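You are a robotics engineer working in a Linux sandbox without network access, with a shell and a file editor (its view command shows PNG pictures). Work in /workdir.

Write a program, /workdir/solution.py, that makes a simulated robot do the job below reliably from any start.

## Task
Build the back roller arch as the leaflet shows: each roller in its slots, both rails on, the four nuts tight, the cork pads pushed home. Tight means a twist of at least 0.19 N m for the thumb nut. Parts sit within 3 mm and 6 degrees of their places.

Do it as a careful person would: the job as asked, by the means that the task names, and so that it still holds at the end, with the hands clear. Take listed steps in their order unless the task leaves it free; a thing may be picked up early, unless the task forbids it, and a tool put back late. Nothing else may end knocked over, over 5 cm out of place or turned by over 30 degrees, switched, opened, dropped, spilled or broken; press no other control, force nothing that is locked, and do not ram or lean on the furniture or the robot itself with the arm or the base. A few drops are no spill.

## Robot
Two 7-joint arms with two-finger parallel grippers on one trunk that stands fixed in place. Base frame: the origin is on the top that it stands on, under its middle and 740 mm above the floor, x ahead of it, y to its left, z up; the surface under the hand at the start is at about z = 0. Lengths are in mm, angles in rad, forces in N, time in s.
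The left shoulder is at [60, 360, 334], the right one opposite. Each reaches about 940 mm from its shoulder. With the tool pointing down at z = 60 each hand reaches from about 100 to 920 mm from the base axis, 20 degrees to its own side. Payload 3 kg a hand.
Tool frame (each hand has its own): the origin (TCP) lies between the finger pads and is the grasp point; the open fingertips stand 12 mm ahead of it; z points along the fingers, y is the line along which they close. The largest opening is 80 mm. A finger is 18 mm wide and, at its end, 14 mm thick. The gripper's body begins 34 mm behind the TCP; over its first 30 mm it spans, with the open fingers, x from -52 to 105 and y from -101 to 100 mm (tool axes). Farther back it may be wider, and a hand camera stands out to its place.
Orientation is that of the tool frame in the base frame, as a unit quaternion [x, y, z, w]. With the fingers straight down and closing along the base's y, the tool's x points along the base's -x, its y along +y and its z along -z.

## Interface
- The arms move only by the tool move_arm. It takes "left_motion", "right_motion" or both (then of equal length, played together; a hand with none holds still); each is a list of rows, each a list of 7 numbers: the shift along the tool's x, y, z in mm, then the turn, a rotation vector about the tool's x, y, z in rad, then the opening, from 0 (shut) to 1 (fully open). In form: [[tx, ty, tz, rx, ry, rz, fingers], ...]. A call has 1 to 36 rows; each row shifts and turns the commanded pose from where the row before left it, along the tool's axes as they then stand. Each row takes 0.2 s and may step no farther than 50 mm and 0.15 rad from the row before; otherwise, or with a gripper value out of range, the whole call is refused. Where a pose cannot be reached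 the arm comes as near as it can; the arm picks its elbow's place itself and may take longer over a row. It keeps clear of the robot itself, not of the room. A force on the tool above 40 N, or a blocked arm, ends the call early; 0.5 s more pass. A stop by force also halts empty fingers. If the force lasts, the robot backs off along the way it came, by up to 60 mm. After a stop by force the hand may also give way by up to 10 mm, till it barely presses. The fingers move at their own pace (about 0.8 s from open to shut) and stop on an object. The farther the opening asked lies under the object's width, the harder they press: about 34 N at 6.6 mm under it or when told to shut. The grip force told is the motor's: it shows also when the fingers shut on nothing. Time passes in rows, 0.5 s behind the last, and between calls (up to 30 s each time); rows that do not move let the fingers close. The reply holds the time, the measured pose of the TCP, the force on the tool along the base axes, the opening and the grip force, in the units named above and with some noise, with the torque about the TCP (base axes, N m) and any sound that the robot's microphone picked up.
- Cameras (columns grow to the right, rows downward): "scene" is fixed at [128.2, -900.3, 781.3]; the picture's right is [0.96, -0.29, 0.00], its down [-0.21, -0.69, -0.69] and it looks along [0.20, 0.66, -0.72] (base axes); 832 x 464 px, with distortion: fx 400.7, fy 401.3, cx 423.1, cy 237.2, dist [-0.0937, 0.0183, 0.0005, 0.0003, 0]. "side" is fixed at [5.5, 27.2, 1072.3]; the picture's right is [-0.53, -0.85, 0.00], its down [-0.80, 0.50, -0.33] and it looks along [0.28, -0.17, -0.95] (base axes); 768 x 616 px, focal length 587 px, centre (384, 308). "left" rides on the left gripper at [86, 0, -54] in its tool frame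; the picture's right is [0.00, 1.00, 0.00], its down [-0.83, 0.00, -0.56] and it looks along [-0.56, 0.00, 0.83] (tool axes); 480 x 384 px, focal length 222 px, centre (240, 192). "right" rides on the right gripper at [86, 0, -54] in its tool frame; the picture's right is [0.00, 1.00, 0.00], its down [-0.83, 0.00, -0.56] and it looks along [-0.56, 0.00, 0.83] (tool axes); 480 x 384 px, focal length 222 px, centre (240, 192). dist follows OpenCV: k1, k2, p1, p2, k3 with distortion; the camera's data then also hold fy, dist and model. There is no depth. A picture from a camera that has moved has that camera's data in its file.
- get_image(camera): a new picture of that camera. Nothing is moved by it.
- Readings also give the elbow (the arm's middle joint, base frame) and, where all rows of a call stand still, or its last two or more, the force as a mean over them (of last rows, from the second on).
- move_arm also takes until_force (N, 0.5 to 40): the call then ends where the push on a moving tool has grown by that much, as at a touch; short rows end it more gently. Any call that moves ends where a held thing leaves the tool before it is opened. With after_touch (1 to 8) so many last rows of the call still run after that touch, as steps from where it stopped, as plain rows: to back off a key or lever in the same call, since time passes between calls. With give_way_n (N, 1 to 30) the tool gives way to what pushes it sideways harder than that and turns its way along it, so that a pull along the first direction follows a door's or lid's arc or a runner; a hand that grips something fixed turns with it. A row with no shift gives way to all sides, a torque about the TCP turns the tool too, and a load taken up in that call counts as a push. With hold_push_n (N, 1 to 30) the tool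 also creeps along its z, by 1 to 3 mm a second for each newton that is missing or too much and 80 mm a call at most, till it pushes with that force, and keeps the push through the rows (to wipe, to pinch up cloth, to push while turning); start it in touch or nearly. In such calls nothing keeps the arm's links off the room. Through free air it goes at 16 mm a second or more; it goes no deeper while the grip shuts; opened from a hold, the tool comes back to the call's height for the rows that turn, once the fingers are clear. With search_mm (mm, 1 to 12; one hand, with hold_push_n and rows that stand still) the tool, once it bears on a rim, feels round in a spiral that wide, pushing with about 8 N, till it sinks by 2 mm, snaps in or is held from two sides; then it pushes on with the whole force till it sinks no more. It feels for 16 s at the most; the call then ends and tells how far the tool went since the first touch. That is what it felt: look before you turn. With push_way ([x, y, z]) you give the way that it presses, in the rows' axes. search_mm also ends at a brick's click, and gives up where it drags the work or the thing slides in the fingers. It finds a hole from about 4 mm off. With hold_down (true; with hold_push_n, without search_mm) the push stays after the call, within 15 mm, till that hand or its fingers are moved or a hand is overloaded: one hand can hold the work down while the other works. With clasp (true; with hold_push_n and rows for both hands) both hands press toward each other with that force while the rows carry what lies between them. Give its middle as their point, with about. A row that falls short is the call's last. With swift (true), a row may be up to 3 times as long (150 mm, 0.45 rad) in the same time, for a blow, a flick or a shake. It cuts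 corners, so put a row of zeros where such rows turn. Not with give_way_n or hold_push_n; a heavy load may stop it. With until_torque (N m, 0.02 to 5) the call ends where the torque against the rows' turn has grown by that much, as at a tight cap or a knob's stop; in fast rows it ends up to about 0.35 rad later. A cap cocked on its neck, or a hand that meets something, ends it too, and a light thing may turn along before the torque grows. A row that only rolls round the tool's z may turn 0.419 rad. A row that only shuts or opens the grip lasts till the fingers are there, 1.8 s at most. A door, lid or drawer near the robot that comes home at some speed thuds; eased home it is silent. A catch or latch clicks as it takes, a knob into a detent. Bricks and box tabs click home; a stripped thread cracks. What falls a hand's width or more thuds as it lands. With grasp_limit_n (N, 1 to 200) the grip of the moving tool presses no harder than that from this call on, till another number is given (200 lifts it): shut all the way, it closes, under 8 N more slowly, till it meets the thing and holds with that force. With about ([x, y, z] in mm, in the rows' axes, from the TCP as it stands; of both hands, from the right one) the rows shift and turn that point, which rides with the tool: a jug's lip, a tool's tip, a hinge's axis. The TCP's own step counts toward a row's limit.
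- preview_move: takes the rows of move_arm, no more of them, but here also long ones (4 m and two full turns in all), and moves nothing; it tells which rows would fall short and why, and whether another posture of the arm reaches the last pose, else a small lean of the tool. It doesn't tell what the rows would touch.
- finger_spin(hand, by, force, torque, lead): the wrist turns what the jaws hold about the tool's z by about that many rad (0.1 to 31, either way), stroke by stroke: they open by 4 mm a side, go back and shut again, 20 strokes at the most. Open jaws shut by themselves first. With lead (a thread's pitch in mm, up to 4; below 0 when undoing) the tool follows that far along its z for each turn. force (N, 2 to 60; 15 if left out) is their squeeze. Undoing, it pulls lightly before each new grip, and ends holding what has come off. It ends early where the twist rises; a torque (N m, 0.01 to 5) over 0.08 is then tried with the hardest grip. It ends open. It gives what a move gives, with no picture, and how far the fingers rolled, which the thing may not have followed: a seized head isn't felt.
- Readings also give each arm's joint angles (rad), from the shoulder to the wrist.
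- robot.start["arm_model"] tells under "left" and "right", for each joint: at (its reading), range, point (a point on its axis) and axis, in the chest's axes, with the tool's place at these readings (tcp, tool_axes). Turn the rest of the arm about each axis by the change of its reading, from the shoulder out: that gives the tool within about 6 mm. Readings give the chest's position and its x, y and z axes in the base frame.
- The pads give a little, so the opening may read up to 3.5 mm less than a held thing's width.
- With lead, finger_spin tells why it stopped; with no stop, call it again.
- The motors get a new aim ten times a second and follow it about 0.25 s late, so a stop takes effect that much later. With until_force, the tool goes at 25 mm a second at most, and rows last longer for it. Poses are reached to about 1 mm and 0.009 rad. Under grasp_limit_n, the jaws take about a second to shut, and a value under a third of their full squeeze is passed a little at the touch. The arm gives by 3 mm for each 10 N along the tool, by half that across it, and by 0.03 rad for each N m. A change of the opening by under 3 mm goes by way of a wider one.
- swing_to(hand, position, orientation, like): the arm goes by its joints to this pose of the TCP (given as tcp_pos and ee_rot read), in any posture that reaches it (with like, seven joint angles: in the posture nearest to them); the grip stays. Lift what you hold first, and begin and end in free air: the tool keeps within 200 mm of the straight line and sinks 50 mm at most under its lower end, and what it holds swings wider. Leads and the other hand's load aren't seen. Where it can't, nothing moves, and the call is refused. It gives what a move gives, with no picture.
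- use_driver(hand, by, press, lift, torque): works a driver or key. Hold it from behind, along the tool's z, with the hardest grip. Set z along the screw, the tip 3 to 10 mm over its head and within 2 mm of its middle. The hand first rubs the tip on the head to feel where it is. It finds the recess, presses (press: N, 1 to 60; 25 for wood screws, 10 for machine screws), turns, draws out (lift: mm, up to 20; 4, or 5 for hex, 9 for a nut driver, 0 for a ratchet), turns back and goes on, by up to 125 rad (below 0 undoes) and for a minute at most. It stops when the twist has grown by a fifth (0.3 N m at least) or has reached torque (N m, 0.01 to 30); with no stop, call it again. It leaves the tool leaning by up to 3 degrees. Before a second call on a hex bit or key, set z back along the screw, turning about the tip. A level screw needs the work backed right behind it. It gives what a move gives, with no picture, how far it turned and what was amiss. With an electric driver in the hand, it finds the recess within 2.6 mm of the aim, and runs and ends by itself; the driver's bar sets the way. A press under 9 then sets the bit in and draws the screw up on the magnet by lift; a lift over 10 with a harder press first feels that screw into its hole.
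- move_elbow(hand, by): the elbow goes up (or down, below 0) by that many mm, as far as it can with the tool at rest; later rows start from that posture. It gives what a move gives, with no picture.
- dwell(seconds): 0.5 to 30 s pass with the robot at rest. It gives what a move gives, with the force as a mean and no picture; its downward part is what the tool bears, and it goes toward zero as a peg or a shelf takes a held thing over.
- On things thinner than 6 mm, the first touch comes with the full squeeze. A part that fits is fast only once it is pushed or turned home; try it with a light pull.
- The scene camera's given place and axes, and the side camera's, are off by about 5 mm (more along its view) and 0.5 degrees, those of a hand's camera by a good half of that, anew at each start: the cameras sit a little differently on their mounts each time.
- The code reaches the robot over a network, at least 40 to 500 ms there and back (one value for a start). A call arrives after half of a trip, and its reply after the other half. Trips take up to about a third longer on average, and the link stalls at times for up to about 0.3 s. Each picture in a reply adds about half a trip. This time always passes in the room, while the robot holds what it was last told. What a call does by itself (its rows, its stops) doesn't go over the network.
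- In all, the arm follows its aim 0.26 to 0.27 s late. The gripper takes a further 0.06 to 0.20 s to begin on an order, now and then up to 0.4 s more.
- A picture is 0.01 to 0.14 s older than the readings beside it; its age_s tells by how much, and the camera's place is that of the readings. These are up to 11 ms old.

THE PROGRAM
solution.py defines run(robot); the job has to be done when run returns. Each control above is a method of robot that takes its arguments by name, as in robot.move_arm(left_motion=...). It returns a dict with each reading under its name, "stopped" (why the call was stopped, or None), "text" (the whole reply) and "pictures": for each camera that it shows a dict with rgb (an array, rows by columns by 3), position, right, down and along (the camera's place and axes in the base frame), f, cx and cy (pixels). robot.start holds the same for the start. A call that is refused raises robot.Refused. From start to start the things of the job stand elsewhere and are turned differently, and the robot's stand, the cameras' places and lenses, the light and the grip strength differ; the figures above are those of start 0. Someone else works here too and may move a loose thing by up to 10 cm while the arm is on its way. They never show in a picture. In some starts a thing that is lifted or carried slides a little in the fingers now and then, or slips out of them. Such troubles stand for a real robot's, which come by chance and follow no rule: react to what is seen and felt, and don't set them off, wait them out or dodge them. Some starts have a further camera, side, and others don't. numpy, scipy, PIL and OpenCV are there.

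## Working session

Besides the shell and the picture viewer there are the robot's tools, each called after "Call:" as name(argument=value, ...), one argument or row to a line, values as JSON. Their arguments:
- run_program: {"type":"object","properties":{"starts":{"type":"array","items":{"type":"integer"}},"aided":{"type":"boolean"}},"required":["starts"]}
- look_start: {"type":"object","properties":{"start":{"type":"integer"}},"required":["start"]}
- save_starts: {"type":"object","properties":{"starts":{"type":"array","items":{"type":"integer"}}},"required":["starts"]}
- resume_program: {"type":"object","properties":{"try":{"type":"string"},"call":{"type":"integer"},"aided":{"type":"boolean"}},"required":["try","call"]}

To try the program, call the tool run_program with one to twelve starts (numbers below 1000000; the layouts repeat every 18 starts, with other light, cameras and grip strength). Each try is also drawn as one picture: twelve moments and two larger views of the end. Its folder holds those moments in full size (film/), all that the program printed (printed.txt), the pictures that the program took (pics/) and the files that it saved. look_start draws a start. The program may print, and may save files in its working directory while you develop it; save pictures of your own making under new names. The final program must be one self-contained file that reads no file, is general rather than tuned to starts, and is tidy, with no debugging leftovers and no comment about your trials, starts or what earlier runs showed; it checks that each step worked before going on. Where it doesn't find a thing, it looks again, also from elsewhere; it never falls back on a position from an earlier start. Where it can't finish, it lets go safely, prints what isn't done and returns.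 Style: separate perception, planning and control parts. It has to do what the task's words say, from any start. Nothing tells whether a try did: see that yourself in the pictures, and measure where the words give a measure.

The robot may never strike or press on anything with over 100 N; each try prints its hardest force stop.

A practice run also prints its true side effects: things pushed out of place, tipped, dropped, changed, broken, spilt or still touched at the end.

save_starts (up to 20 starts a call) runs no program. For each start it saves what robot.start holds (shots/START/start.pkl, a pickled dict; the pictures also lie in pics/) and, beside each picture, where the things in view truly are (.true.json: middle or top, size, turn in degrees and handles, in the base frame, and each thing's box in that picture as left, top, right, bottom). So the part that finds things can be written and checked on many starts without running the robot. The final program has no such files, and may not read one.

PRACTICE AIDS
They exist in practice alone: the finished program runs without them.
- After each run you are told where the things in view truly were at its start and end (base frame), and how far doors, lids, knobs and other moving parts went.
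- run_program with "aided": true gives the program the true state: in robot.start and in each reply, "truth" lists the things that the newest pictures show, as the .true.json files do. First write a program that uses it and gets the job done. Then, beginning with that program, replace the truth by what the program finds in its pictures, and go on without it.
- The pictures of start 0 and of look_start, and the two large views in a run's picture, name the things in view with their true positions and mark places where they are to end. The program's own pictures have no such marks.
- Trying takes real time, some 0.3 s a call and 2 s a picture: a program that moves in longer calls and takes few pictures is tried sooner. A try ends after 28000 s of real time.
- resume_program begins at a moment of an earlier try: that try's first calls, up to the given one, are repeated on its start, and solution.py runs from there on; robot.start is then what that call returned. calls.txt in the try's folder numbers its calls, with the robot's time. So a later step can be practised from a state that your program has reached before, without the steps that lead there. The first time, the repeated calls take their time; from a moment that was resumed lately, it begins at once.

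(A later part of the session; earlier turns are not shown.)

```bash
cd /workdir; cat src/50_planning.py; cat src/60_control.py
```

```text
# ======================================================================================
# Planning: postures, paths and viewpoints
# ======================================================================================

ARM_MARGIN = 12.0


class Obstacles:
    """All that stands on the table, the robot's pole and feet included, as a cloud of points."""

    def __init__(self, clouds):
        points = np.vstack([ball[:3] + ball[3] * GLOBE for ball in POLE] + mirrored([COLLAR], 1) + clouds)
        self.tree = cKDTree(points, balanced_tree=False)
        self.by_y = np.ascontiguousarray(points[np.argsort(points[:, 1])].T, np.float32)

    def gaps(self, points, reach=FAR):
        """How far each point is from the nearest obstacle, the table aside, up to a reach."""
        return np.minimum(self.tree.query(points, distance_upper_bound=reach)[0], reach)

    def hand_gap(self, tool, opening, reach=FAR):
        """How far the hand is from the nearest obstacle, the table aside, up to a reach."""
        hand, gap = hand_shape(round(opening)), reach
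        corners = apply(tool, hand.corners)
        low, high = np.float32(corners.min(0) - reach), np.float32(corners.max(0) + reach)
        near = self.by_y[:, slice(*np.searchsorted(self.by_y[1], (low[1], high[1])))]
        near = near[:, (near[2] > low[2]) & (near[2] < high[2]) & (near[0] > low[0]) & (near[0] < high[0])]
        near = tool[:3, :3].T @ (near - tool[:3, 3:])
        for piece, planes in zip(hand.pieces, hand.planes):
            some = near
            for axis, (low, high) in enumerate(zip(piece.min(0) - gap, piece.max(0) + gap)):
                some = some[:, (some[axis] > low) & (some[axis] < high)]
            gap = (planes[:, :3] @ some + planes[:, 3:]).max(0).min(initial=gap)
            if gap < 0:
                break
        return gap


def hand_floor(tool, opening):
    """The height of the hand's lowest point."""
    return apply(tool, hand_shape(round(opening)).corners)[:, 2].min()


def ball_gaps(these, those):
    """The least gap between two sets of balls, each (..., count, 4)."""
    these, those = these[..., :, None, :], those[..., None, :, :]
    return (length(these[..., :3] - those[..., :3]) - these[..., 3] - those[..., 3]).min((-1, -2))


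def as_balls(points):
    return np.c_[points, np.zeros(len(points))]


class ArmPlanner:
    """Finds postures and paths for one arm while the other one stands still."""

    def __init__(self, arm, joints, obstacles, other_arm, other_joints):
        self.arm, self.joints, self.obstacles = arm, joints, obstacles
        self.other_balls = np.vstack([other_arm.base, other_arm.balls(other_joints) + (0, 0, 0, 16)])

    def robot_balls(self, posture):
        """The whole robot but for this arm's wrist and hand."""
        return np.vstack([POLE, self.other_balls, self.arm.base, self.arm.balls(posture)[self.arm.part_of_ball < 5]])

    def arm_gaps(self, postures):
        """For each posture, how near the arm comes to the robot, and its links to the room."""
        balls, part = self.arm.balls(postures), self.arm.part_of_ball
        links, outer = balls[:, (part >= 2) & (part < 7)], balls[:, part >= 4]
        to_room = np.minimum(self.obstacles.gaps(links[..., :3], 60 + FAR), links[..., 2]) - links[..., 3]
        return np.min([to_room.min(1), ball_gaps(balls[:, part >= 1], self.other_balls),
                       ball_gaps(outer, self.arm.base), ball_gaps(outer, balls[:, part <= 1]),
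                       ball_gaps(balls[:, part == 7], balls[:, part == 4])], axis=0)

    def strain(self, postures):
        """How awkward postures are: near a joint's end, or with elbow or wrist turned over."""
        room = np.minimum(postures - self.arm.low, self.arm.high - postures)
        cramped = np.maximum(0, 1 - room / (0.3, 0.3, 0.3, 0.05, 0.3, 0.2, 0.25))
        stretched = np.maximum(0, 0.9 - postures[..., 3])
        turned_over = np.maximum(0, np.abs(postures[..., [2, 4]]) - 0.9).sum(-1)
        return (3 * dot(cramped, cramped) + 20 * stretched ** 2 + 4 * turned_over
                + postures ** 2 @ (0.25, 0, 0.6, 0, 0.4, 0, 0))

    def posture(self, tool, near=None, within=np.inf, pull=0.5):
        """The best free posture for a tool pose and its cost, or None. Postures close to near are preferred."""
        near = self.joints if near is None else near
        postures = self.arm.postures(tool)
        travel = np.abs(postures - near).max(1, initial=0)
        postures, costs = postures[travel < within], (self.strain(postures) + pull * travel)[travel < within]
        order = np.argsort(costs)
        for batch in (order[:2], order[2:32:3], order[32::6]):
            free = batch[self.arm_gaps(postures[batch]) > ARM_MARGIN] if len(batch) else batch
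            if len(free):
                return postures[free[0]], costs[free[0]]
        return None

    def free_roll(self, posture, sink):
        """How far in rad the hand can roll back and on about its z, when it has sunk so far from a posture."""
        limits = []
        for way in (-1, 1):
            rolls = way * np.arange(0, 4.01, 0.2)
            postures = posture + np.outer(rolls, np.eye(7)[6] * self.arm.sign)
            free = ((postures[:, 6] > self.arm.low[6] + 0.3) & (postures[:, 6] < self.arm.high[6] - 0.3)
                    & (self.arm_gaps(postures) > ARM_MARGIN)
                    & [self.obstacles.hand_gap(shift(z=-sink) @ tool, 20, 5) > 4 for tool in self.arm.tool(postures)])
            limits.append(rolls[np.argmin(np.r_[free[1:], False])])
        return limits

    def viewpoints(self, target, distance, opening, unlike=(), slants=(0, 22, 40)):
        """Tool poses with postures from which the hand's camera sees the target, the handiest first.

        They differ as far as is easy from the tool poses in unlike. A slant is the view's angle from straight down.
        """
        sight = unit((-0.41, 0, 0.912))
        found = []
        for yaw, slant in itertools.product(range(0, 360, 30), slants):
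            tool = turn(z=yaw) @ turn(y=24 - slant) @ DOWN
            tool[:3, 3] = target - apply(tool, distance * sight + CAMERA_MOUNT[:3, 3])
            if min(hand_floor(tool, opening), self.obstacles.hand_gap(tool, opening)) < FAR:
                continue
            choice = self.posture(tool)
            if choice:
                line = np.linspace(target, apply(tool, CAMERA_MOUNT[:3, 3]), 20)[2:]
                hidden = (ball_gaps(as_balls(line), self.robot_balls(choice[0])) < 5
                          or self.obstacles.gaps(line[4:]).min() < 10)
                alike = sum(max(0, 1 - difference(tool, other)[1] / 100) for other in unlike)
                found.append((choice[1] + 6 * alike + 20 * hidden, len(found), tool, choice[0]))
        return [(tool, joints) for _, _, tool, joints in sorted(found)]


class Router:
    """Finds a path of straight legs in joint space on which hand and load keep a margin to everything.

    The load is a set of points in the tool frame. Only towards the start and the goal may the margin taper off.
    """
    MOST_TRIES = 700

    def __init__(self, planner, goal, opening, load, margin):
        self.planner, self.arm, self.start, self.goal = planner, planner.arm, planner.joints, goal
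        self.opening, self.load, self.margin = opening, load, margin
        self.extremes = spread_out(np.vstack([hand_shape(round(opening)).corners, load]), 8)
        self.ends = [(apply(self.arm.tool(end), self.extremes), self.gap(end)) for end in (self.start, goal)]
        self.arm_gaps = planner.arm_gaps(np.array([self.start, goal]))

    def gap(self, posture):
        tool, obstacles = self.arm.tool(posture), self.planner.obstacles
        gaps = [obstacles.hand_gap(tool, self.opening, self.margin), hand_floor(tool, self.opening)]
        if len(self.load):
            carried = apply(tool, self.load)
            gaps += [obstacles.gaps(carried, self.margin).min(), carried[:, 2].min(),
                     ball_gaps(as_balls(carried[::3]), self.planner.robot_balls(posture)) - 5]
        return min(gaps)

    def has_room(self, posture):
        points = apply(self.arm.tool(posture), self.extremes)
        needed = min(gap - 3 + length(points - end).max() * self.margin / 160 for end, gap in self.ends)
        return self.gap(posture) >= min(needed, self.margin)

    def leg_is_free(self, a, b, step=0.035):
        postures = np.linspace(a, b, 3 + int(np.abs(b - a).max() / step))
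        points = self.arm.tool(postures)[:, :3, 3]
        coarse_first = sorted(range(1, len(postures) - 1), key=lambda i: -(i & -i))
        return (points[:, 2].min() > points[[0, -1], 2].min() - 40
                and length(points - np.linspace(points[0], points[-1], len(points))).max() < 170
                and all(self.has_room(postures[i]) for i in coarse_first)
                and self.planner.arm_gaps(postures[1::2]).min() > min(ARM_MARGIN, *self.arm_gaps) - 1)

    def waypoints(self, random):
        """Postures by way of which the arm might go: above the direct path, drawn in from it, and at random."""
        found = []
        for share in np.linspace(0, 1, 5):
            near = self.start + share * (self.goal - self.start)
            tool = self.arm.tool(near)
            point, outwards = tool[:3, 3], unit(tool[:2, 3] - self.arm.shoulder[:2])
            points = [point + up * UP for up in (50, 110, 220)]
            points += [(*self.arm.shoulder[:2] + out * outwards, z) for out, z in ((400, 240), (320, 260), (290, 400))]
            if share in (0, 1):
                points += list(point + random.uniform((-150, -130, 30), (100, 130, 200), (7, 3)))
            found += [choice[0] for point in points
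                      if (choice := self.planner.posture(pose(point, tool[:3, :3]), near, pull=1))]
        centres = self.start + random.random((200, 1)) * (self.goal - self.start)
        scattered = np.clip(centres + random.normal(0, 0.5, (200, 7)), self.arm.low + 0.1, self.arm.high - 0.1)
        tools = self.arm.tool(scattered)
        scattered = scattered[(np.abs(tools[:, 2, 3] - 310) < 190) & (tools[:, 2, 2] < -0.5)][:30]
        found += list(scattered[self.planner.arm_gaps(scattered) > FAR - 1]) if len(scattered) else []
        return [posture for posture in found if self.arm.tool(posture)[2, 3] < 540 and self.has_room(posture)]

    def path(self, random):
        """The postures at which the legs of a short free path end, or None. A load is carried low."""
        if min(self.arm_gaps[1], self.ends[1][1]) < 0:
            return None
        if self.leg_is_free(self.start, self.goal):
            return [self.goal]
        nodes = [self.start, self.goal] + self.waypoints(random)
        efforts = 0.5 + length((np.array(nodes)[:, None] - nodes) * (1, 1.3, 0.8, 1, 0.5, 0.5, 0.4))
        if len(self.load):
            heights = self.arm.tool(nodes)[:, 2, 3]
            efforts += (heights + heights[:, None]) / 200

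        @lru_cache(maxsize=None)
        def is_free(a, b, step):
            return self.leg_is_free(nodes[a], nodes[b], step)

        for _ in range(self.MOST_TRIES):
            towards_goal, path = dijkstra(efforts, indices=1, return_predecessors=True)[1], [0]
            while path[-1] > -1:
                path.append(towards_goal[path[-1]])
            legs = list(zip(path, path[1:-1]))
            blocked = next(((a, b) for step in (0.25, 0.035) for a, b in legs if not is_free(a, b, step)), None)
            if not blocked:
                return [nodes[b] for _, b in legs] or None
            efforts[blocked] = efforts[blocked[::-1]] = np.inf
        return None


def route(planner, goal, opening, load, random):
    """A path with a wide margin if there is one, else with a narrow one, else None."""
    paths = (Router(planner, goal, opening, load, margin).path(random) for margin in (40.0, 25.0, 14.0))
    return next(filter(None, paths), None)

# ======================================================================================
# Control
# ======================================================================================

class Link:
    """The calls to the robot, and its newest readings."""

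    def __init__(self, robot):
        self.robot, self.readings = robot, robot.start

    def call(self, name, **arguments):
        """Runs one control; False if it was refused."""
        try:
            self.readings = getattr(self.robot, name)(**arguments)
        except self.robot.Refused as refusal:
            note('REFUSED', name, refusal)  # dev
            return False
        return True


class Hand:
    """Drives one arm and its gripper. It keeps track of the commanded pose, from which rows are counted."""

    def __init__(self, link, side):
        self.link, self.side = link, side
        self.aim, self.opening = self.tool, min(self.gap, WIDEST)

    def read(self, name):
        return np.array(self.link.readings[f'{self.side}_{name}'], float)

    @property
    def tool(self):
        return pose(self.read('tcp_pos'), Rotation.from_quat(self.read('ee_rot')).as_matrix())

    @property
    def joints(self):
        return self.read('joint angles')

    @property
    def gap(self):
        return float(self.read('finger_gap'))

    @property
    def stopped(self):
        return bool(self.link.readings['stopped'])

    def row(self, step=(0, 0, 0), rotation=(0, 0, 0)):
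        return [*map(float, step), *map(float, rotation), self.opening / WIDEST]

    def row_to(self, target):
        """One row to a pose. The robot rounds shifts to 0.1 mm, so the aim follows the rounded row."""
        step, rotation = apply(inverse(self.aim), target[:3, 3]).round(1), rotation_between(self.aim, target)
        self.aim = pose(apply(self.aim, step), target[:3, :3])
        return self.row(step, rotation.round(6))

    def rows_to(self, target, step=40.0, turn_step=8.0):
        """The rows of a straight move."""
        start, count = self.aim, int(max(np.divide(difference(self.aim, target), (step, turn_step)))) + 1
        return [self.row_to(between(start, target, (i + 1) / count)) for i in range(count)]

    def play(self, rows, **options):
        """Runs rows; True if they ran to their end."""
        for first in range(0, len(rows), 36):
            done = self.link.call('move_arm', **{f'{self.side}_motion': rows[first:first + 36]}, **options)
            if not done or self.stopped or 'reach' in self.link.readings['text']:
                self.aim = self.tool
                return False
        return True

    def move(self, target, step=40.0, **options):
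        """Goes straight to a pose; True if it got there."""
        return self.play(self.rows_to(target, step), **options)

    def creep(self, target, force=5.0, speed=25.0):
        """Goes slowly straight to a pose; False if the tool met something on the way."""
        start, way = self.aim, target[:3, 3] - self.aim[:3, 3]
        if self.move(target, step=speed / 5, until_force=force):
            return True
        self.aim = between(start, target, dot(self.tool[:3, 3] - start[:3, 3], unit(way)) / max(length(way), 1))
        return False

    def follow(self, tools):
        """Goes through a series of poses; True if it got to the last."""
        return self.play([row for tool in tools for row in self.rows_to(tool)])

    def roll_rows(self, roll, step=0.31):
        """The rows that roll the tool by so many rad about its z."""
        count = int(abs(roll) / step) + 1
        return [self.row_to(self.aim @ turn(z=np.degrees(roll / count))) for _ in range(count)]

    def roll_until(self, roll, torque, step):
        """Rolls the tool about its z; True if it was stopped because the twist grew by so many N m."""
        return (not self.play(self.roll_rows(roll, step), until_torque=torque)
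                and 'torque' in str(self.link.readings['stopped']))

    def rest(self, rows=1):
        self.play([self.row()] * rows)

    def open_to(self, opening):
        if opening != self.opening:
            self.opening = opening
            self.rest()

    def withdraw(self, opening):
        """Opens the fingers and takes them away from what was between them."""
        self.open_to(opening)
        start = self.aim
        self.play(self.rows_to(backed(start, 0), step=6) + self.rows_to(backed(start), step=15))

    def swing(self, target, joints):
        """Goes by the joints to a pose, in the given posture; False if the robot declines."""
        done = self.link.call('swing_to', hand=self.side, position=target[:3, 3].tolist(), like=joints.tolist(),
                              orientation=Rotation.from_matrix(target[:3, :3]).as_quat().tolist())
        if done:
            self.aim = self.tool if self.stopped else target
        return done

    def picture(self):
        """A picture from this hand's camera, once the arm has settled."""
        self.rest()
        return self.link.robot.get_image(camera=self.side)['pictures'][self.side]


class Setback(Exception):
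    """A move didn't work out as planned."""


class Bump(Setback):
    """An arm has met something where nothing was known to be."""


Load = namedtuple('Load', 'side body in_hand')


class Rig:
    """Both arms at work in the scene: they travel round the things and each other, carry a part and take views."""

    def __init__(self, robot, scene):
        self.link, self.scene, self.load = Link(robot), scene, None
        self.hands = {side: Hand(self.link, side) for side in SIDES}
        self.arms = {side: Arm(robot.start['arm_model'][side], robot.start['chest position']) for side in SIDES}
        self.random = np.random.default_rng(0)

    def take(self, side, body, tool):
        """Notes that a hand, at this pose, holds a body as that lies now."""
        self.load = Load(side, body, inverse(tool) @ body.pose)

    def check_load(self):
        """Keeps the carried part's pose up to date, and notices when it has left the fingers."""
        if self.load:
            side, body, in_hand = self.load
            body.pose = self.hands[side].tool @ in_hand
            if self.hands[side].gap < HANDLING[body.kind].width - 3:
                self.hands[side].rest(3)
            if self.hands[side].gap < 3:
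                self.load = None
                self.scene.lose(body)
                raise Setback(f'a {body.kind.name} slipped out of the fingers')

    def planner(self, side):
        carried = [self.load.body] if self.load and self.load.side == side else []
        return ArmPlanner(self.arms[side], self.hands[side].joints, Obstacles(self.scene.clouds(*carried)),
                          self.arms[OTHER[side]], self.hands[OTHER[side]].joints)

    def bulk(self, side):
        """Points in a tool's frame that its load may take up; a rail can tip between the fingers."""
        if not self.load or self.load.side != side:
            return np.zeros((0, 3))
        kind = self.load.body.kind
        points = np.vstack([apply(turn(y=pitch) @ self.load.in_hand, kind.sparse)
                            for pitch in ((0, -6, 6) if kind is RAIL else (0,))])
        return points[thinned(points, 8)]

    def travel(self, side, tool, joints):
        """Brings a hand to a pose in a given posture; False if no way was found."""
        hand, arm = self.hands[side], self.arms[side]
        for _ in range(3):
            path = route(self.planner(side), joints, hand.gap, self.bulk(side), self.random)
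            if path is None:
                note('no route', side, tool)  # dev
                return False
            for posture in path:
                target = tool if posture is joints else arm.tool(posture)
                if not hand.swing(target, posture):
                    leg = np.linspace(hand.joints, posture, 2 + int(np.abs(posture - hand.joints).max() / 0.1))
                    hand.follow([*arm.tool(leg[1:-1]), target])
                if hand.stopped:
                    self.check_load()
                    raise Bump('an arm was stopped on its way')
                self.check_load()
                if difference(hand.tool, target)[0] > 5 or np.abs(hand.joints - posture).max() > 0.8:
                    break
            else:
                return True
        return False

    def park(self, side):
        return (np.abs(PARKED - self.hands[side].joints).max() < 0.25
                or self.travel(side, self.arms[side].tool(PARKED), PARKED))

    def make_room(self, side):
        """Takes the other arm out of this one's way."""
        if not self.park(OTHER[side]):
            self.park(side)
            self.park(OTHER[side])

    def view(self, side):
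        hand, arm, other = self.hands[side], self.arms[side], self.arms[OTHER[side]]
        picture = hand.picture()
        balls = np.vstack([POLE, arm.base, arm.balls(hand.joints)[arm.part_of_ball < 5],
                           other.base, other.balls(self.hands[OTHER[side]].joints)])
        view = View(self.scene.cameras[side], picture, hand.read('tcp_pos'), hand.gap, balls)
        view.truth = picture.get('truth')  # dev
        self.check_load()
        self.scene.notice_gaps(view, self.load and self.load.body)
        return view

    def look(self, side, target, distance, unlike=(), slants=(0, 22, 40)):
        """A list with a view of the target that differs from those given; empty if the hand can't get one."""
        viewpoints = self.planner(side).viewpoints(np.asarray(target, float), distance, self.hands[side].gap,
                                                   [view.tool for view in unlike], slants)
        return next(([self.view(side)] for tool, joints in viewpoints[:3] if self.travel(side, tool, joints)), [])

    def glance(self, target):
        """Views from those hands that are near a target already."""
        return [self.view(side) for side in SIDES if length(self.hands[side].tool[:3, 3] - target) < 400]

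    def look_around(self, target, distances, views=(), slants=(0, 22, 40)):
        """Adds views of a target from several sides, by the empty hand or else by the one that is placed better."""
        views, fresh, loaded = list(views), [], self.load and self.load.side
        awkward = {side: abs(length(target[:2] - self.arms[side].shoulder[:2]) - 420) for side in SIDES}
        for side in sorted(SIDES, key=lambda side: (side == loaded, awkward[side])):
            if not fresh:
                if OTHER[side] != loaded:
                    self.make_room(side)
                for distance in distances:
                    fresh += self.look(side, target, distance, views + fresh, slants)
        return views + fresh
```

```bash
cd /workdir; cat src/55_grips.py
```

```text
# ======================================================================================
# Planning: how a part gets to its seat
# ======================================================================================

RAISE, RUN_UP, LEAST_GAP = 50.0, 8.0, 1.5
SCREWING_HEIGHT = 57.5
READY = np.array([0.3, 0.2, 0.0, 2.2, 0.0, 0.7, -0.8])
PARKED = np.array([0.45, -0.15, -1.5, 2.25, 0.0, 1.0, 0.0])

Option = namedtuple('Option', 'cost pose')
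Reach = namedtuple('Reach', 'cost side tool backed raised')
Transfer = namedtuple('Transfer', 'cost body pick put seat place', defaults=[None])
Shove = namedtuple('Shove', 'cost body start way')


def cheapest(plans):
    return min(filter(None, plans), key=lambda plan: plan.cost, default=None)


def by_cost(plans):
    return sorted(plans, key=lambda plan: plan.cost)


def both_ways(*values):
    return sorted({sign * value for value in values for sign in (1, -1)})


def backed(tool, rise=40):
    """From where the empty hand comes to a pose: straight down at first, and the last bit along its pads."""
    closing = tool[:3, 1]
    return shift(*rise * UP + 20 * unit(UP - closing[2] * closing)) @ tool


def raised(tool):
    """From where the loaded hand comes to a pose."""
    return shift(z=RAISE) @ tool


def low_grip(x, pitch, height=1.2):
    """A grip with the fingertips just over the table."""
    tool = shift(x) @ turn(y=pitch) @ DOWN @ shift(z=-4)
    return shift(z=height - hand_floor(tool, 0)) @ tool


class Handling(NamedTuple):
    width: float    # between the fingers that hold the part
    opening: float  # between those that fetch it
    release: float  # between those that leave it at its seat
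    clear: float    # over its seat, where it doesn't touch the frame yet
    caught: float   # over its seat, where it surely is in its slots or on its studs or pegs
    drop: float     # over its seat, where it is let go
    grips: list     # poses of the tool on the part
    turns: list     # those that leave the part as it is
    headings: list  # in which it can be pushed over the table
    heights: list   # at which the fingertips can push it


FLIPS = [Option(0, turn(z=yaw)) for yaw in (0, 180)]
HANDLING = {
    **dict.fromkeys(ROLLERS, Handling(
        width=13.3, opening=28, release=20, clear=34, caught=6.5, drop=1.5,
        grips=by_cost(Option(abs(pitch) / 4 + back / 3, turn(y=pitch) @ shift(z=back) @ DOWN)
                      for pitch in both_ways(0, 4, 8) for back in (0, 6)),
        turns=by_cost(Option(abs(roll) / 15, turn(x=roll) @ flip.pose)
                      for roll in both_ways(0, 8, 16, 24) for flip in FLIPS),
        headings=[0, 180], heights=[8])),
    RAIL: Handling(
        width=17.7, opening=28, release=24, clear=26, caught=15.5, drop=12,
        grips=by_cost(Option(abs(roll) / 4 + abs(x) / 30 + back / 6,
                             shift(x, 0, arch(x) + RAIL_THICKNESS / 2) @ turn(x=roll) @ shift(z=back) @ DOWN)
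                      for x in both_ways(22, 60) for roll in both_ways(0, 6, 11, 16, 21) for back in (3.5, 6.5)
                      if abs(x) < 30 or not roll),
        turns=FLIPS, headings=[0, 180], heights=[2.5, 17, 27]),
    NUT: Handling(
        width=25.2, opening=40, release=34, clear=18, caught=11, drop=9,
        grips=by_cost(Option(abs(pitch) / 10, low_grip(pitch / 6, pitch)) for pitch in (0, -20, 20, -34, 40, 50)),
        turns=by_cost(Option(3 * bool(k % 3), turn(z=35 * k)) for k in range(72)),
        headings=list(range(0, 360, 45)), heights=[4]),
    PAD: Handling(
        width=33.4, opening=46, release=39, clear=16, caught=6.5, drop=4,
        grips=by_cost([Option(abs(pitch) / 4 + height / 5, low_grip(0, pitch, height))
                       for pitch in both_ways(0, 7) for height in (2, 6)]
                      + [Option(1 + abs(pitch) / 10 + abs(x) / 15, low_grip(x, pitch))
                         for x in both_ways(0, 24) for pitch in (0, -20, 20, 40) if x or pitch]),
        turns=FLIPS, headings=[0, 90, 180, 270], heights=[4])}


class PartPlanner:
    """Plans the next move of one part: onto a seat, or else to where it can be gripped better.

    Tool poses near those that failed before cost extra, so that a new try differs from the last.
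    """

    def __init__(self, scene, arms, failures, body, seats=(), ignored=()):
        self.scene, self.arms, self.failures, self.body, self.seats = scene, arms, failures, body, seats
        self.handling, self.obstacles = HANDLING[body.kind], Obstacles(scene.clouds(body, *ignored))
        self.seatings = {}

    def arm_planner(self, side):
        return ArmPlanner(self.arms[side], READY, self.obstacles, self.arms[OTHER[side]], PARKED)

    def reach(self, side, tool, cost):
        """The postures with which one arm comes to a tool pose and leaves it, or None."""
        planner, postures = self.arm_planner(side), []
        amid = planner.posture(between(tool, between(backed(tool), raised(tool), 0.5), 0.6), pull=0.1)
        for end in (tool, backed(tool), raised(tool)):
            found = amid and planner.posture(end, amid[0], within=0.6, pull=3)
            if not found:
                return None
            postures.append(found[0])
        failed = sum(3 + 3 * (turned < 4) for other in self.failures[side]
                     for distance, turned in [difference(tool, other)] if distance < 4)
        return Reach(cost + max(amid[1], *planner.strain(np.array(postures))) + failed, side, tool, *postures[1:])

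    def crowding(self, poses):
        """The cost of the hand's least gap at these pairs of tool pose and opening; None if there is no room."""
        gap = 10.0
        for tool, opening in poses:
            if hand_floor(tool, opening) < 0.9 or (gap := self.obstacles.hand_gap(tool, opening, gap)) < LEAST_GAP:
                return None
        return 10 / gap - 1

    def hold(self, side, place, grip, opening):
        """The best way for an arm to hold the part by a grip while the part is at a place, or None."""
        best = None
        if length(place[:2, 3] - self.arms[side].shoulder[:2]) > 1000:
            return None
        for cost, twist in self.handling.turns:
            if best and best.cost < cost + 0.8:
                break
            tool = place @ twist @ grip.pose
            crowding = self.crowding([(tool, opening), (tool @ shift(z=-10), opening)]
                                     + [(backed(tool, up), opening) for up in (0, 12, 40)]
                                     + [(shift(z=up) @ tool, self.handling.width) for up in (12, 30, RAISE)])
            if crowding is not None and not (best and best.cost < cost + crowding + 0.3):
                best = cheapest([best, self.reach(side, tool, cost + crowding)])
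        return best

    def picks(self, place):
        """Pairs of grip and reach by which the part can be taken from a place, the plainest grips first."""
        return ((grip, pick) for grip in self.handling.grips for side in SIDES
                if (pick := self.hold(side, place, grip, self.handling.opening)))

    def put(self, side, grip, seat):
        """The best way for an arm to bring the part to a seat, or None. A nut needs room to be turned there."""
        put = self.hold(side, shift(z=self.handling.drop) @ self.scene.frame.pose @ seat, grip, self.handling.release)
        if not put or self.body.kind is not NUT:
            return put
        back, on = self.arm_planner(side).free_roll(put.raised, RAISE)
        return put._replace(cost=put.cost + 6 / (on - back)) if on - back > 0.7 else None

    def seating(self, side, grip):
        """The best way to a seat for the part in this grip, with that seat, or None."""
        if (side, id(grip)) not in self.seatings:
            fit_for_it = self.body.kind is not NUT or angle(grip.pose[:3, 2], -UP) < 1
            pairs = [(put, seat) for seat in self.seats if fit_for_it and (put := self.put(side, grip, seat))]
            self.seatings[side, id(grip)] = min(pairs, key=lambda pair: pair[0].cost, default=None)
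        return self.seatings[side, id(grip)]

    def direct(self, place):
        """The best transfer from a place straight to a seat, or None."""
        best = None
        for grip, side in itertools.product(self.handling.grips, SIDES):
            if (not best or grip.cost + 0.8 < best.cost) and (seating := self.seating(side, grip)):
                cost = grip.cost + seating[0].cost
                if (not best or cost < best.cost) and (pick := self.hold(side, place, grip, self.handling.opening)):
                    best = cheapest([best, Transfer(cost + pick.cost, self.body, pick, *seating)])
        return best

    def room_around(self, place):
        """How far the part would lie from everything else, up to a few centimetres."""
        points = apply(place, self.body.kind.sparse)
        return min(self.obstacles.gaps(points).min(),
                   *(length(points[:, :2] - arm.shoulder[:2]).min() - BASE_RADIUS for arm in self.arms.values()))

    def free_places(self, sides):
        """Open places on the table for the part, first those that are handiest for these arms."""
        kind, room = self.body.kind, self.scene.room
        spots = room.grid[::5, ::5][room.bare[::5, ::5]]
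        costs = length(spots - self.body.middle[:2]) / 400
        for z, reach in ((15, 70), (70, 110)):
            costs -= self.obstacles.gaps(np.c_[spots, np.full(len(spots), z)], reach) / 20
        for side in sides:
            costs += ((length(spots - self.arms[side].shoulder[:2]) - 500) / 170) ** 4
        tried = []
        for spot in spots[np.argsort(costs)]:
            if len(tried) < 40 and all(length(spot - other) > 55 for other in tried):
                tried.append(spot)
                for yaw in range(0, kind.rests[0].span, 30):
                    place = shift(*spot) @ turn(z=yaw) @ kind.rests[0].pose
                    if (room.is_bare(apply(place, kind.sparse))
                            and all(self.room_around(shift(z=up) @ place) > 20 for up in (0, 35, 70, 105))):
                        yield place

    def staging(self, side, grip, keep_free=None):
        """The best transfer, once the part is in this grip, to a place from which it can go on, or None.

        The place is to lie well away from the points in keep_free.
        """
        seaters = [seating[0] for either in SIDES for other in self.handling.grips[:4]
                   if (seating := self.seating(either, other))]
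        found = []
        for place in self.free_places({side, cheapest(seaters).side if seaters else side}):
            if keep_free is not None and cKDTree(keep_free).query(apply(place, self.body.kind.sparse))[0].min() < 130:
                continue
            put = self.hold(side, shift(z=3) @ place, grip, self.handling.opening)
            onward = put and (self.direct(place) if self.seats else put)
            if onward:
                found.append(Transfer(5 + put.cost + onward.cost, self.body, None, put, None, place))
            if len(found) >= 6:
                break
        return cheapest(found)

    def aside(self, keep_free=None):
        """The best transfer from where the part lies to another place on the table, or None."""
        picks = list(itertools.islice(self.picks(self.body.pose), 4))
        grip, pick = min(picks, key=lambda pair: pair[0].cost + pair[1].cost, default=(None, None))
        move = pick and self.staging(pick.side, grip, keep_free)
        return move and move._replace(cost=move.cost + grip.cost + pick.cost, pick=pick)

    def push(self, way, height):
        """The best start for the shut fingertips, at this height, to push the part along a way, or None."""
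        cloud, best = self.body.cloud, None
        for tilt, lean, yaw in itertools.product((0, -15, 15, -30, 30), (0, -15), (90, 270, 0, 180)):
            cost = abs(tilt) / 10 + abs(lean) / 20
            if best and cost > best.cost:
                continue
            tool = (turn(z=np.degrees(np.arctan2(way[1], way[0]))) @ turn(x=tilt) @ turn(y=lean) @ turn(z=yaw)
                    @ DOWN @ shift(z=-FINGERTIP))
            behind = self.body.middle - (self.body.kind.radius + 40) * unit(way)
            tool = shift(*behind[:2], height - hand_floor(tool, 0)) @ tool
            for _ in range(25):
                gap = hand_shape(0).gaps(apply(inverse(tool), cloud)).min()
                tool = shift(*gap * unit(way)) @ tool
                if gap < 0.3:
                    break
            else:
                continue
            start, end = shift(*-RUN_UP * unit(way)) @ tool, shift(*way) @ tool
            path = [between(start, end, share) for share in np.linspace(0, 1, 2 + int(length(way) / 12))]
            crowding = self.crowding([(step, 0) for step in path + [raised(start), raised(end)]])
            for side in SIDES if crowding is not None else ():
                first, last = self.reach(side, start, cost + crowding), self.reach(side, end, 0)
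                if first and last and np.abs(first.raised - last.raised).max() < 1:
                    best = cheapest([best, first._replace(cost=first.cost + last.cost / 2)])
        return best

    def cost_from(self, place):
        """What it would cost to get the part from a place to a seat, if need be by way of another place."""
        if onward := self.direct(place):
            return onward.cost
        picks = () if self.body.kind is RAIL else self.picks(place)
        return next((10 + grip.cost + pick.cost for grip, pick in picks), np.inf)

    def shove(self):
        """The best push along the table after which the part can be fetched, or None."""
        place, best = self.body.pose, None
        needed, as_it_lies = min(5, self.room_around(place) - 2), self.cost_from(place)
        for yaw in self.handling.headings:
            direction = (turn(z=yaw) @ place)[:3, 0]
            for distance in range(20, 260, 20):
                moved = shift(*distance * direction) @ place
                if (self.room_around(moved) < needed or (best and best.cost < 6 + distance / 50)
                        or not self.scene.room.is_on_table(apply(moved, self.body.kind.sparse))):
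                    break
                onward = self.cost_from(moved)
                for height in self.handling.heights if onward < as_it_lies - 3 else ():
                    cost = 4 + onward + distance / 50 + height / 12 + 10 * (self.body.kind in ROLLERS)
                    if (not best or cost < best.cost) and (start := self.push(distance * direction, height)):
                        best = cheapest([best, Shove(cost + start.cost / 2, self.body, start, distance * direction)])
        return best

    def press(self, spot):
        """The best way to press the shut fingertips down at a pose on the part, or None."""
        best = None
        for pitch, yaw in itertools.product((0, -12, 12, 25), range(0, 360, 90)):
            tool = turn(z=yaw) @ turn(y=pitch) @ DOWN @ shift(z=-FINGERTIP)
            tool = spot @ shift(z=-hand_floor(tool, 0)) @ tool
            crowding = self.crowding([(shift(z=up) @ tool, 0) for up in (0, 20, RAISE)])
            for side in SIDES if crowding is not None else ():
                best = cheapest([best, self.reach(side, tool, abs(pitch) / 4 + crowding)])
        return best


def plan_move(scene, arms, failures, kind):
    """The next move towards filling a seat with a loose part of this kind, or None."""
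    seats = scene.free_seats(kind)
    planners = [PartPlanner(scene, arms, failures, body, seats) for body in scene.loose(kind)]
    best = cheapest(planner.direct(planner.body.pose) for planner in planners)
    for limit, means in ((13, PartPlanner.aside), (14, PartPlanner.shove)):
        for planner in planners:
            if not best or best.cost > limit:
                best = cheapest([best, means(planner)])
    if not best or best.cost > 24:
        best = cheapest([best] + [plan_clearing(scene, arms, failures, body, seats) for body in scene.loose(kind)])
    return best


def plan_onward(scene, arms, failures, load):
    """The move for a part that is in hand already: to a seat, or else to the table. None if there is none."""
    side, body, in_hand = load
    seats = scene.free_seats(body.kind) if body.kind is scene.next_kind() else ()
    planner, grip = PartPlanner(scene, arms, failures, body, seats), Option(0, inverse(in_hand))
    seating = planner.seating(side, grip)
    best = seating and Transfer(seating[0].cost, body, None, *seating)
    if not best or best.cost > 6:
        best = cheapest([best, planner.staging(side, grip)])
    return best or PartPlanner(scene, arms, failures, body).staging(side, grip)


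def plan_clearing(scene, arms, failures, body, seats):
    """A move that takes another loose part out of the way of this one, or None."""
    movable = [other for kind in STEPS for other in scene.loose(kind) if other is not body]
    planner = PartPlanner(scene, arms, failures, body, seats, ignored=movable)
    wish = cheapest([planner.direct(body.pose), planner.shove()]) or planner.aside()
    if not wish or not movable:
        return None
    shoving = isinstance(wish, Shove)
    hand = hand_shape(0 if shoving else planner.handling.opening)
    both = np.vstack([apply(body.pose, body.kind.sparse), apply((wish.start if shoving else wish.pick).tool, hand.sparse)])
    swept = np.vstack([both + step for step in np.linspace((0, 0, 0), wish.way if shoving else RAISE * UP, 12)])
    swept = swept[swept[:, 2] < 60]
    gaps = [other.gaps(swept).min() for other in movable]
    if min(gaps) > 8:
        return None
    move = PartPlanner(scene, arms, failures, movable[np.argmin(gaps)]).aside(keep_free=swept)
    return move and move._replace(cost=move.cost + wish.cost)
```

```bash
cd /workdir; cat src/70_skills.py src/80_job.py
```

```text
# ======================================================================================
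# The job: single moves with a part
# ======================================================================================

SLIDES = [np.array((x, 0, z, 0, 0, 0)) for x in both_ways(5, 11) for z in (0, 6)]
SAGS = [np.array((0, 0, z, 0, pitch, 0)) for z in (0, 6) for pitch in both_ways(0, 6, 13, 22)]
PROBES = [(0, 0), (0, 0), (1.2, 0), (-1.2, 0), (0, 1.2), (0, -1.2), (2.2, 0), (-2.2, 0), (0, 2.2), (0, -2.2)]
SNUG, TIGHT, MOST_TURNING = 0.15, 0.2, 80.0


class Fitter:
    """Carries out planned moves and checks each. One that fails raises a Setback, with the hand in free air."""

    def __init__(self, rig):
        self.rig, self.scene, self.failures = rig, rig.scene, {side: [] for side in SIDES}

    def planner(self, body, seats=()):
        return PartPlanner(self.scene, self.rig.arms, self.failures, body, seats)

    def fail(self, reach, reason):
        self.failures[reach.side].append(reach.tool)
        raise Setback(reason)

    def go(self, reach, tool, joints):
        """Makes room for a reach and travels to one of its ends."""
        self.rig.make_room(reach.side)
        try:
            arrived = self.rig.travel(reach.side, tool, joints)
        except Bump:
            self.failures[reach.side] += 2 * [reach.tool]
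            raise
        if not arrived:
            self.fail(reach, 'an arm found no way')

    def sight(self, side, body):
        """Measures a lying part from close by. Gives the correction of its pose."""
        before, view = body.pose, self.rig.view(side)
        if body in self.scene.bodies and not self.scene.remeasure(body, [view]):
            self.scene.lose(body)
        if self.scene.lost or difference(before, body.pose)[0] > 5:
            raise Setback('something has been moved')
        if body.kind is NUT:
            body.pose = pose(body.pose[:3, 3], before[:3, :3])
        return body.pose @ inverse(before)

    def shove(self, plan):
        """Pushes a part along the table with the shut fingertips."""
        hand, body = self.rig.hands[plan.start.side], plan.body
        hand.open_to(0)
        self.go(plan.start, raised(plan.start.tool), plan.start.raised)
        correction = self.sight(hand.side, body)
        start = correction @ plan.start.tool
        way = correction[:3, :3] @ (plan.way + RUN_UP * unit(plan.way))
        done = hand.move(raised(start)) and hand.creep(start) and hand.creep(shift(*way) @ start, force=16)
        gone = max(0, dot(hand.tool[:3, 3] - start[:3, 3], unit(way)) - RUN_UP)
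        body.pose = shift(*gone * unit(way)) @ body.pose
        hand.move(shift(*-min(gone, 3) * unit(way)) @ hand.aim)
        hand.move(raised(hand.aim), step=15)
        self.scene.lose(body)
        if not done and gone < 20:
            self.fail(plan.start, f'a {body.kind.name} could not be pushed')

    def pick(self, body, reach):
        """Grips a lying part and lifts it."""
        hand, handling = self.rig.hands[reach.side], HANDLING[body.kind]
        hand.open_to(handling.opening)
        self.go(reach, backed(reach.tool), reach.backed)
        tool = self.sight(hand.side, body) @ reach.tool
        there = (hand.move(backed(tool, 25), step=10) and hand.creep(backed(tool, 0), force=4)
                 and hand.creep(tool, force=4, speed=20))
        if there:
            hand.open_to(0)
        if not there or abs(hand.gap - handling.width) > 3:
            hand.withdraw(handling.opening)
            self.scene.lose(body)
            self.fail(reach, f'a {body.kind.name} could not be gripped')
        self.rig.take(hand.side, body, hand.tool)
        lifted = hand.creep(raised(tool), force=5 if body.kind is NUT else 12)
        hand.rest(1 if lifted else 4)
        self.rig.check_load()
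        if not lifted:
            hand.creep(tool)
            self.let_go(handling.opening)
            self.scene.lose(body)
            self.fail(reach, f'a {body.kind.name} could not be lifted')

    def let_go(self, opening):
        hand, self.rig.load = self.rig.hands[self.rig.load.side], None
        hand.withdraw(opening)

    def measure_load(self, views):
        """Measures how the part lies in the fingers, since it may have slid or turned."""
        side, body, in_hand = self.rig.load
        tool = next(view.tool for view in views if view.camera is self.scene.cameras[side])
        leeway, nudges = {NUT: (NUT_IN_HAND, SAGS), RAIL: (RAIL_IN_HAND, SAGS)}.get(body.kind, (IN_HAND, SAGS + SLIDES))
        if body.kind is RAIL and len(views) > 1:
            flat_on_pads = np.eye(6)[3] * -np.degrees(np.arctan(in_hand[2, 1] / in_hand[1, 1]))
            leeway, nudges = RAIL_WATCHED, SAGS + SLIDES + [flat_on_pads]
        if self.scene.remeasure(body, views, leeway, tool, nudges):
            # A nut's height is known better from the table that it lay on, unless it has clearly slid.
            if body.kind is not NUT or difference(tool @ in_hand, body.pose)[0] > 1.8:
                self.rig.take(side, body, tool)

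    def tool_for(self, place, like):
        """The tool pose that brings the carried part to a place, as much like a given one as the part allows."""
        _, body, in_hand = self.rig.load
        turns = [flip.pose for flip in FLIPS]
        if body.kind.spin_axis is not None:
            turns = [flip @ turn(*spin * np.eye(3)[body.kind.spin_axis]) for flip in turns for spin in range(360)]
        return max((place @ twist @ inverse(in_hand) for twist in turns),
                   key=lambda tool: np.trace(tool[:3, :3].T @ like[:3, :3]))

    def lay_down(self, reach, place):
        """Sets the carried part down on the table."""
        hand, body = self.rig.hands[reach.side], self.rig.load.body
        self.go(reach, raised(reach.tool), reach.raised)
        self.measure_load([self.rig.view(hand.side)])
        tool = self.tool_for(place, reach.tool)
        if hand.move(shift(z=40) @ tool, step=20) and hand.creep(shift(z=6) @ tool, force=4):
            hand.creep(shift(z=-2) @ tool, force=3, speed=8)
        self.rig.check_load()
        if body.pose[2, 3] > place[2, 3] + 4:
            hand.move(raised(tool), step=15)
            self.fail(reach, f'a {body.kind.name} could not be set down')
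        self.let_go(HANDLING[body.kind].opening)
        body.pose = place

    def watch_rail(self, side):
        """Views of the carried rail's nearer end by the other hand, since the fingers hide it from their own."""
        rail, watcher, views = self.rig.load.body, OTHER[side], []
        ends = apply(rail.pose, [(x, 0, 0) for x in both_ways(STUD_X - 10)])
        end = min(ends, key=lambda point: length(point - self.rig.arms[watcher].shoulder))
        for distance in (170, 190, 260, 330):
            if len(views) < 2:
                views += self.rig.look(watcher, end, distance, views, slants=(30, 45, 60))
        return views

    def is_as_planned(self, reach, seat):
        """Whether the frame and the part in the fingers are still about as they were when a reach was planned."""
        place = shift(z=HANDLING[self.rig.load.body.kind].drop) @ self.scene.frame.pose @ seat
        return np.all(np.less(difference(self.tool_for(place, reach.tool), reach.tool), (8, 5)))

    def aim_at_seat(self, reach, seat):
        """Measures the frame and the part over it. Gives the tool pose that has the part on its seat."""
        views = self.watch_rail(reach.side) if self.rig.load.body.kind is RAIL else []
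        views.append(self.rig.view(reach.side))
        self.measure_load(views)
        self.scene.remeasure(self.scene.frame, views)
        return self.tool_for(self.scene.frame.pose @ seat, reach.tool)

    def come_to_seat(self, reach, seat):
        """Brings the carried part over its seat and checks that all is still as planned."""
        hand, frame, high = self.rig.hands[reach.side], self.scene.frame, raised(raised(reach.tool))
        posture = self.rig.planner(hand.side).posture(high, reach.raised, within=0.7, pull=3)
        self.go(reach, *((high, posture[0]) if posture and posture[1] < 5 else (raised(reach.tool), reach.raised)))
        view = self.rig.view(hand.side)
        self.measure_load([view])
        if not (self.scene.remeasure(frame, [view])
                or self.scene.find_frame_again(self.rig.look_around(frame.middle, (330, 330)))):
            raise Setback('the frame is not where it was')
        if not self.is_as_planned(reach, seat) or difference(view.tool, hand.tool)[0] > 5:
            raise Setback('the frame or the part in the fingers has shifted')

    def is_caught(self, seat):
        """Whether the lowered part has gone far enough in; a rail, which can tip, has to be looked at for that."""
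        body, place = self.rig.load.body, self.scene.frame.pose @ seat
        if body.kind is RAIL and body.pose[2, 3] - place[2, 3] < HANDLING[RAIL].caught:
            self.measure_load(self.rig.glance(body.middle))
        ends = [(x, 0, 0) for x in both_ways(STUD_X if body.kind is RAIL else 0)]
        heights = (apply(body.pose, ends) - apply(place, ends))[:, 2]
        note('  lowered', heights, self.rig.hands[self.rig.load.side].stopped)  # dev
        return heights.mean() < HANDLING[body.kind].caught and heights.max() < HANDLING[body.kind].caught + 1.5

    def lower_onto_seat(self, reach, seat):
        """Lowers the carried part into its slots or onto its studs or pegs, feeling for them if need be."""
        hand, body = self.rig.hands[reach.side], self.rig.load.body
        handling, home = HANDLING[body.kind], self.tool_for(self.scene.frame.pose @ seat, reach.tool)
        hand.move(shift(z=handling.clear + 10) @ home, step=20)
        for count, probe in enumerate(PROBES):
            if count in (0, 1, 6) or body.kind is RAIL:
                home = self.aim_at_seat(reach, seat)
            goal = shift(*(self.scene.frame.pose @ seat)[:3, :2] @ probe) @ home
            if not self.is_as_planned(reach, seat) or not hand.move(shift(z=handling.clear) @ goal, step=10):
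                break
            hand.creep(shift(z=handling.drop - 0.5) @ goal, force=8, speed=10)
            self.rig.check_load()
            if self.is_caught(seat):
                return
            hand.creep(shift(z=handling.clear + 6) @ goal, force=12)
        hand.move(raised(hand.aim), step=15)
        self.fail(reach, f'a {body.kind.name} would not go onto its seat')

    def regrip_nut(self, hand, first):
        """Opens the fingers, rolls back to the pose at which a stroke begins and shuts them; True if on the nut."""
        hand.open_to(HANDLING[NUT].release)
        rolled = (heading(inverse(first) @ hand.aim) + 60) % 360 - 60
        hand.play(hand.rows_to(shift(z=4) @ first @ turn(z=rolled)) + hand.roll_rows(-np.radians(rolled))
                  + hand.rows_to(first))
        hand.open_to(0)
        return abs(hand.gap - HANDLING[NUT].width) < 3

    def screw(self, stud):
        """Runs the held nut down its stud, stroke by stroke, and tightens it; True if the twist showed it tight."""
        hand = self.rig.hands[self.rig.load.side]
        back, on = self.rig.planner(hand.side).free_roll(hand.joints, 0)
        back, self.rig.load = max(back, min(on, 2) - 4), None
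        stroke = np.clip(on - back, 0.4, 4)
        first = shift(*stud[:2, 3], SCREWING_HEIGHT) @ turn(z=heading(hand.aim @ DOWN) - np.degrees(back)) @ DOWN
        snug, turned = False, 0.0
        while not snug and turned < MOST_TURNING and self.regrip_nut(hand, first):
            snug, turned = hand.roll_until(stroke, SNUG, step=0.26), turned + stroke
        tight = snug and any(self.regrip_nut(hand, first) and hand.roll_until(min(stroke, 1.4), TIGHT, step=step)
                             for step in (0.04, 0.08, 0.2, 0.401))
        # A stop lets the hand spring back a little, so the last stroke runs on until the fingers slip.
        if snug and self.regrip_nut(hand, first):
            hand.play(hand.roll_rows(min(stroke, 1.2), step=0.401))
        note('  screwed', turned, (back, on), snug, tight, hand.read('gripper_force'))  # dev
        hand.withdraw(HANDLING[NUT].release)
        return tight

    def press_home(self, body, seat):
        """Presses a part down with the shut fingertips. Gives how high it then stands over its seat."""
        place = self.scene.frame.pose @ seat
        outwards = 4 * np.sign(seat[1, 3]) if body.kind is RAIL else 0
        reach = self.planner(body).press(place @ shift(0, outwards, body.kind.corners[:, 2].max()))
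        if not reach:
            return np.inf
        hand = self.rig.hands[reach.side]
        hand.open_to(0)
        self.go(reach, raised(reach.tool), reach.raised)
        if hand.move(shift(z=25) @ reach.tool, step=15) and hand.creep(shift(z=9) @ reach.tool):
            hand.creep(shift(z=-12) @ reach.tool, force=26 if body.kind is PAD else 10, speed=8)
        height = hand.tool[2, 3] - reach.tool[2, 3]
        note('  pressed', height, hand.read('force'))  # dev
        hand.move(raised(reach.tool), step=15)
        return height

    def seat_error(self, body, seat, views):
        """How far in mm and degrees the views show a part to be off a seat."""
        place = self.scene.frame.pose @ seat
        body.pose, body.seat = place, None
        if not self.scene.remeasure(body, views, ON_SEAT, place, [np.eye(6)[2] * z for z in (5, 10, 17)]):
            return np.inf, np.inf
        axis = body.kind.spin_axis
        if axis is not None:
            return difference(place, body.pose)[0], angle(place[:3, axis], body.pose[:3, axis])
        ends = [(x, 0, 0) for x in both_ways(0.8 * body.kind.radius)]
        return length(apply(body.pose, ends) - apply(place, ends)).max(), difference(place, body.pose)[1]

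    def confirm(self, body, seat):
        """Whether a part is seen on its seat. It is lost if it isn't seen near there at all."""
        for again in (False, True):
            middle = apply(self.scene.frame.pose @ seat, body.kind.middle)
            views = self.rig.look_around(middle, (200, 200, 240), slants=(30, 45)) if again else self.rig.glance(middle)
            self.scene.remeasure(self.scene.frame, views)
            error = self.seat_error(body, seat, views)
            note('  seat error', error)  # dev
            if np.all(np.less(error, (2.5, 4) if again else (1.8, 3))):
                return True
        if np.isinf(error[0]):
            self.scene.lose(body)
        return False

    def build_in(self, reach, seat):
        """Fits the carried part to its seat."""
        body, fast = self.rig.load.body, True
        self.come_to_seat(reach, seat)
        self.lower_onto_seat(reach, seat)
        if body.kind is NUT:
            fast = self.screw(self.scene.frame.pose @ seat)
        else:
            self.let_go(HANDLING[body.kind].release)
        body.pose = self.scene.frame.pose @ seat
        for attempt in range(3 if body.kind in (RAIL, PAD) else 1):
            if body.kind is PAD or attempt:
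                self.press_home(body, seat)
            if self.confirm(body, seat):
                body.pose, body.seat = self.scene.frame.pose @ seat, seat
                if not fast:
                    print('A thumb nut is down, but its twist could not be shown to be enough.')
                return
            if body not in self.scene.bodies or difference(body.pose, self.scene.frame.pose @ seat)[1] > 2.5:
                break
        self.fail(reach, f'a {body.kind.name} does not sit right')

    def carry_out(self, plan):
        if isinstance(plan, Shove):
            self.shove(plan)
            return
        if plan.pick:
            self.pick(plan.body, plan.pick)
        if plan.seat is None:
            self.lay_down(plan.put, plan.place)
        else:
            self.build_in(plan.put, plan.seat)

    def give_up_load(self):
        """Lowers a part that is still in hand until something bears it, and lets it go."""
        side, body, _ = self.rig.load
        hand = self.rig.hands[side]
        hand.creep(shift(z=-body.cloud[:, 2].min() - 2) @ hand.aim, force=3, speed=20)
        self.let_go(HANDLING[body.kind].opening)


# ======================================================================================
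# The job: the steps in their order
# ======================================================================================

STATIONS = {'left': [(340, 480), (380, 240), (380, 0), (150, 0)],
            'right': [(150, -680), (380, -740), (380, -490), (380, -240)]}
MOST_SETBACKS, MOST_MOVES = 10, 16


class Job:
    """Surveys the table, then fills seat after seat in the leaflet's order, planning anew after each move."""

    def __init__(self, robot):
        self.scene = Scene()
        self.rig = Rig(robot, self.scene)
        self.fitter = Fitter(self.rig)
        self.in_doubt = False

    def draw_back(self):
        """Takes both hands up and away from whatever may stand at the back of the table."""
        for hand in self.rig.hands.values():
            x, y, z = hand.tool[:3, 3]
            hand.move(pose((min(x, 400), y, max(z, 350)), hand.tool[:3, :3]))

    def sweep_table(self, offset=(0, 0), distance=400):
        views = []
        for side, spots in STATIONS.items():
            self.rig.make_room(side)
            for spot in np.add(spots, offset):
                views += self.rig.look(side, (*spot, 0), distance, slants=(0, 10))
        return views

    def survey(self):
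        """Finds the frame, calibrates the cameras on it, and then maps all else."""
        scene, views = self.scene, self.sweep_table()
        if not scene.spot_frame(views):
            views += self.sweep_table((-50, 90), 340)
            if not scene.spot_frame(views):
                raise Setback('the frame was not found')
        for side in SIDES[::-1]:
            self.rig.make_room(side)
            own = []
            for distance in (300, 230, 230):
                own += self.rig.look(side, scene.frame.middle, distance, own, slants=(15, 30))
            views += own
        calibrate(scene.frame, views, [])
        scene.map_all(views)

    def search_lost(self):
        """Looks for each lost thing around its last place."""
        while self.scene.lost:
            body, views = self.scene.lost.pop(), []
            spot, missing = body.middle * (1, 1, 0), self.scene.missing(body.kind)
            for distances in ((260, 260), (340, 340)):
                if missing and self.scene.missing(body.kind) >= missing:
                    views = self.rig.look_around(spot, distances, views)
                    self.scene.add_missing(views, area_around(spot, 200 + body.kind.radius), any_way_up=True)

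    def look_again(self):
        """Goes over the whole table once more, from other viewpoints, for all that may have moved."""
        scene = self.scene
        views = self.sweep_table(self.rig.random.uniform(-90, 90, 2), 340)
        if not scene.remeasure(scene.frame, views):
            scene.find_frame_again(views)
        for body in scene.others(scene.frame):
            near = nearest_views(views, body.middle)
            if body.seat is None and near and not scene.remeasure(body, near):
                scene.lose(body)
        scene.add_missing(views, any_way_up=True)
        self.in_doubt = False

    def next_move(self):
        """Brings the scene up to date and plans one move towards the next part's seat."""
        scene, arms, failures = self.scene, self.rig.arms, self.fitter.failures
        if self.rig.load:
            return plan_onward(scene, arms, failures, self.rig.load)
        self.search_lost()
        kind = scene.next_kind()
        if self.in_doubt or not scene.loose(kind):
            self.look_again()
            self.search_lost()
        if not scene.loose(kind):
            raise Setback(f'a {kind.name} was not found')
        return plan_move(scene, arms, failures, kind)

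    def advance(self):
        """Makes one move."""
        if not self.scene.room:
            self.draw_back()
            self.survey()
        plan = self.next_move()
        note_plan(self, plan)  # dev
        if plan:
            self.fitter.carry_out(plan)
        elif self.rig.load:
            self.scene.lose(self.rig.load.body)
            self.fitter.give_up_load()
        else:
            self.in_doubt = True
            raise Setback(f'no way was found to fetch a {self.scene.next_kind().name}')

    def open_seats(self):
        return {kind: len(seats) for kind in STEPS if (seats := self.scene.free_seats(kind))}

    def fill_seat(self):
        """Makes moves until one more part is built in; False if that seems hopeless."""
        before, setbacks = self.open_seats(), 0
        for _ in range(MOST_MOVES):
            try:
                self.advance()
            except Setback as setback:
                note('SETBACK', setback)  # dev
                print(f'Setback: {setback}.')
                setbacks += 1
                self.in_doubt |= isinstance(setback, Bump) or setbacks % 4 == 0
            if self.open_seats() != before or setbacks == MOST_SETBACKS:
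                break
        return self.open_seats() != before

    def finish(self):
        """Empties the hands and takes them clear."""
        if self.rig.load:
            self.fitter.give_up_load()
        for side in 2 * SIDES:
            with suppress(Setback):
                self.rig.park(side)


def run(robot):
    job = Job(robot)
    while job.open_seats() and job.fill_seat():
        pass
    job.finish()
    left = [f'{count} x {kind.name}' for kind, count in job.open_seats().items()]
    print('Not done: ' + ', '.join(left) + '.' if left else 'The arch is built.')
```

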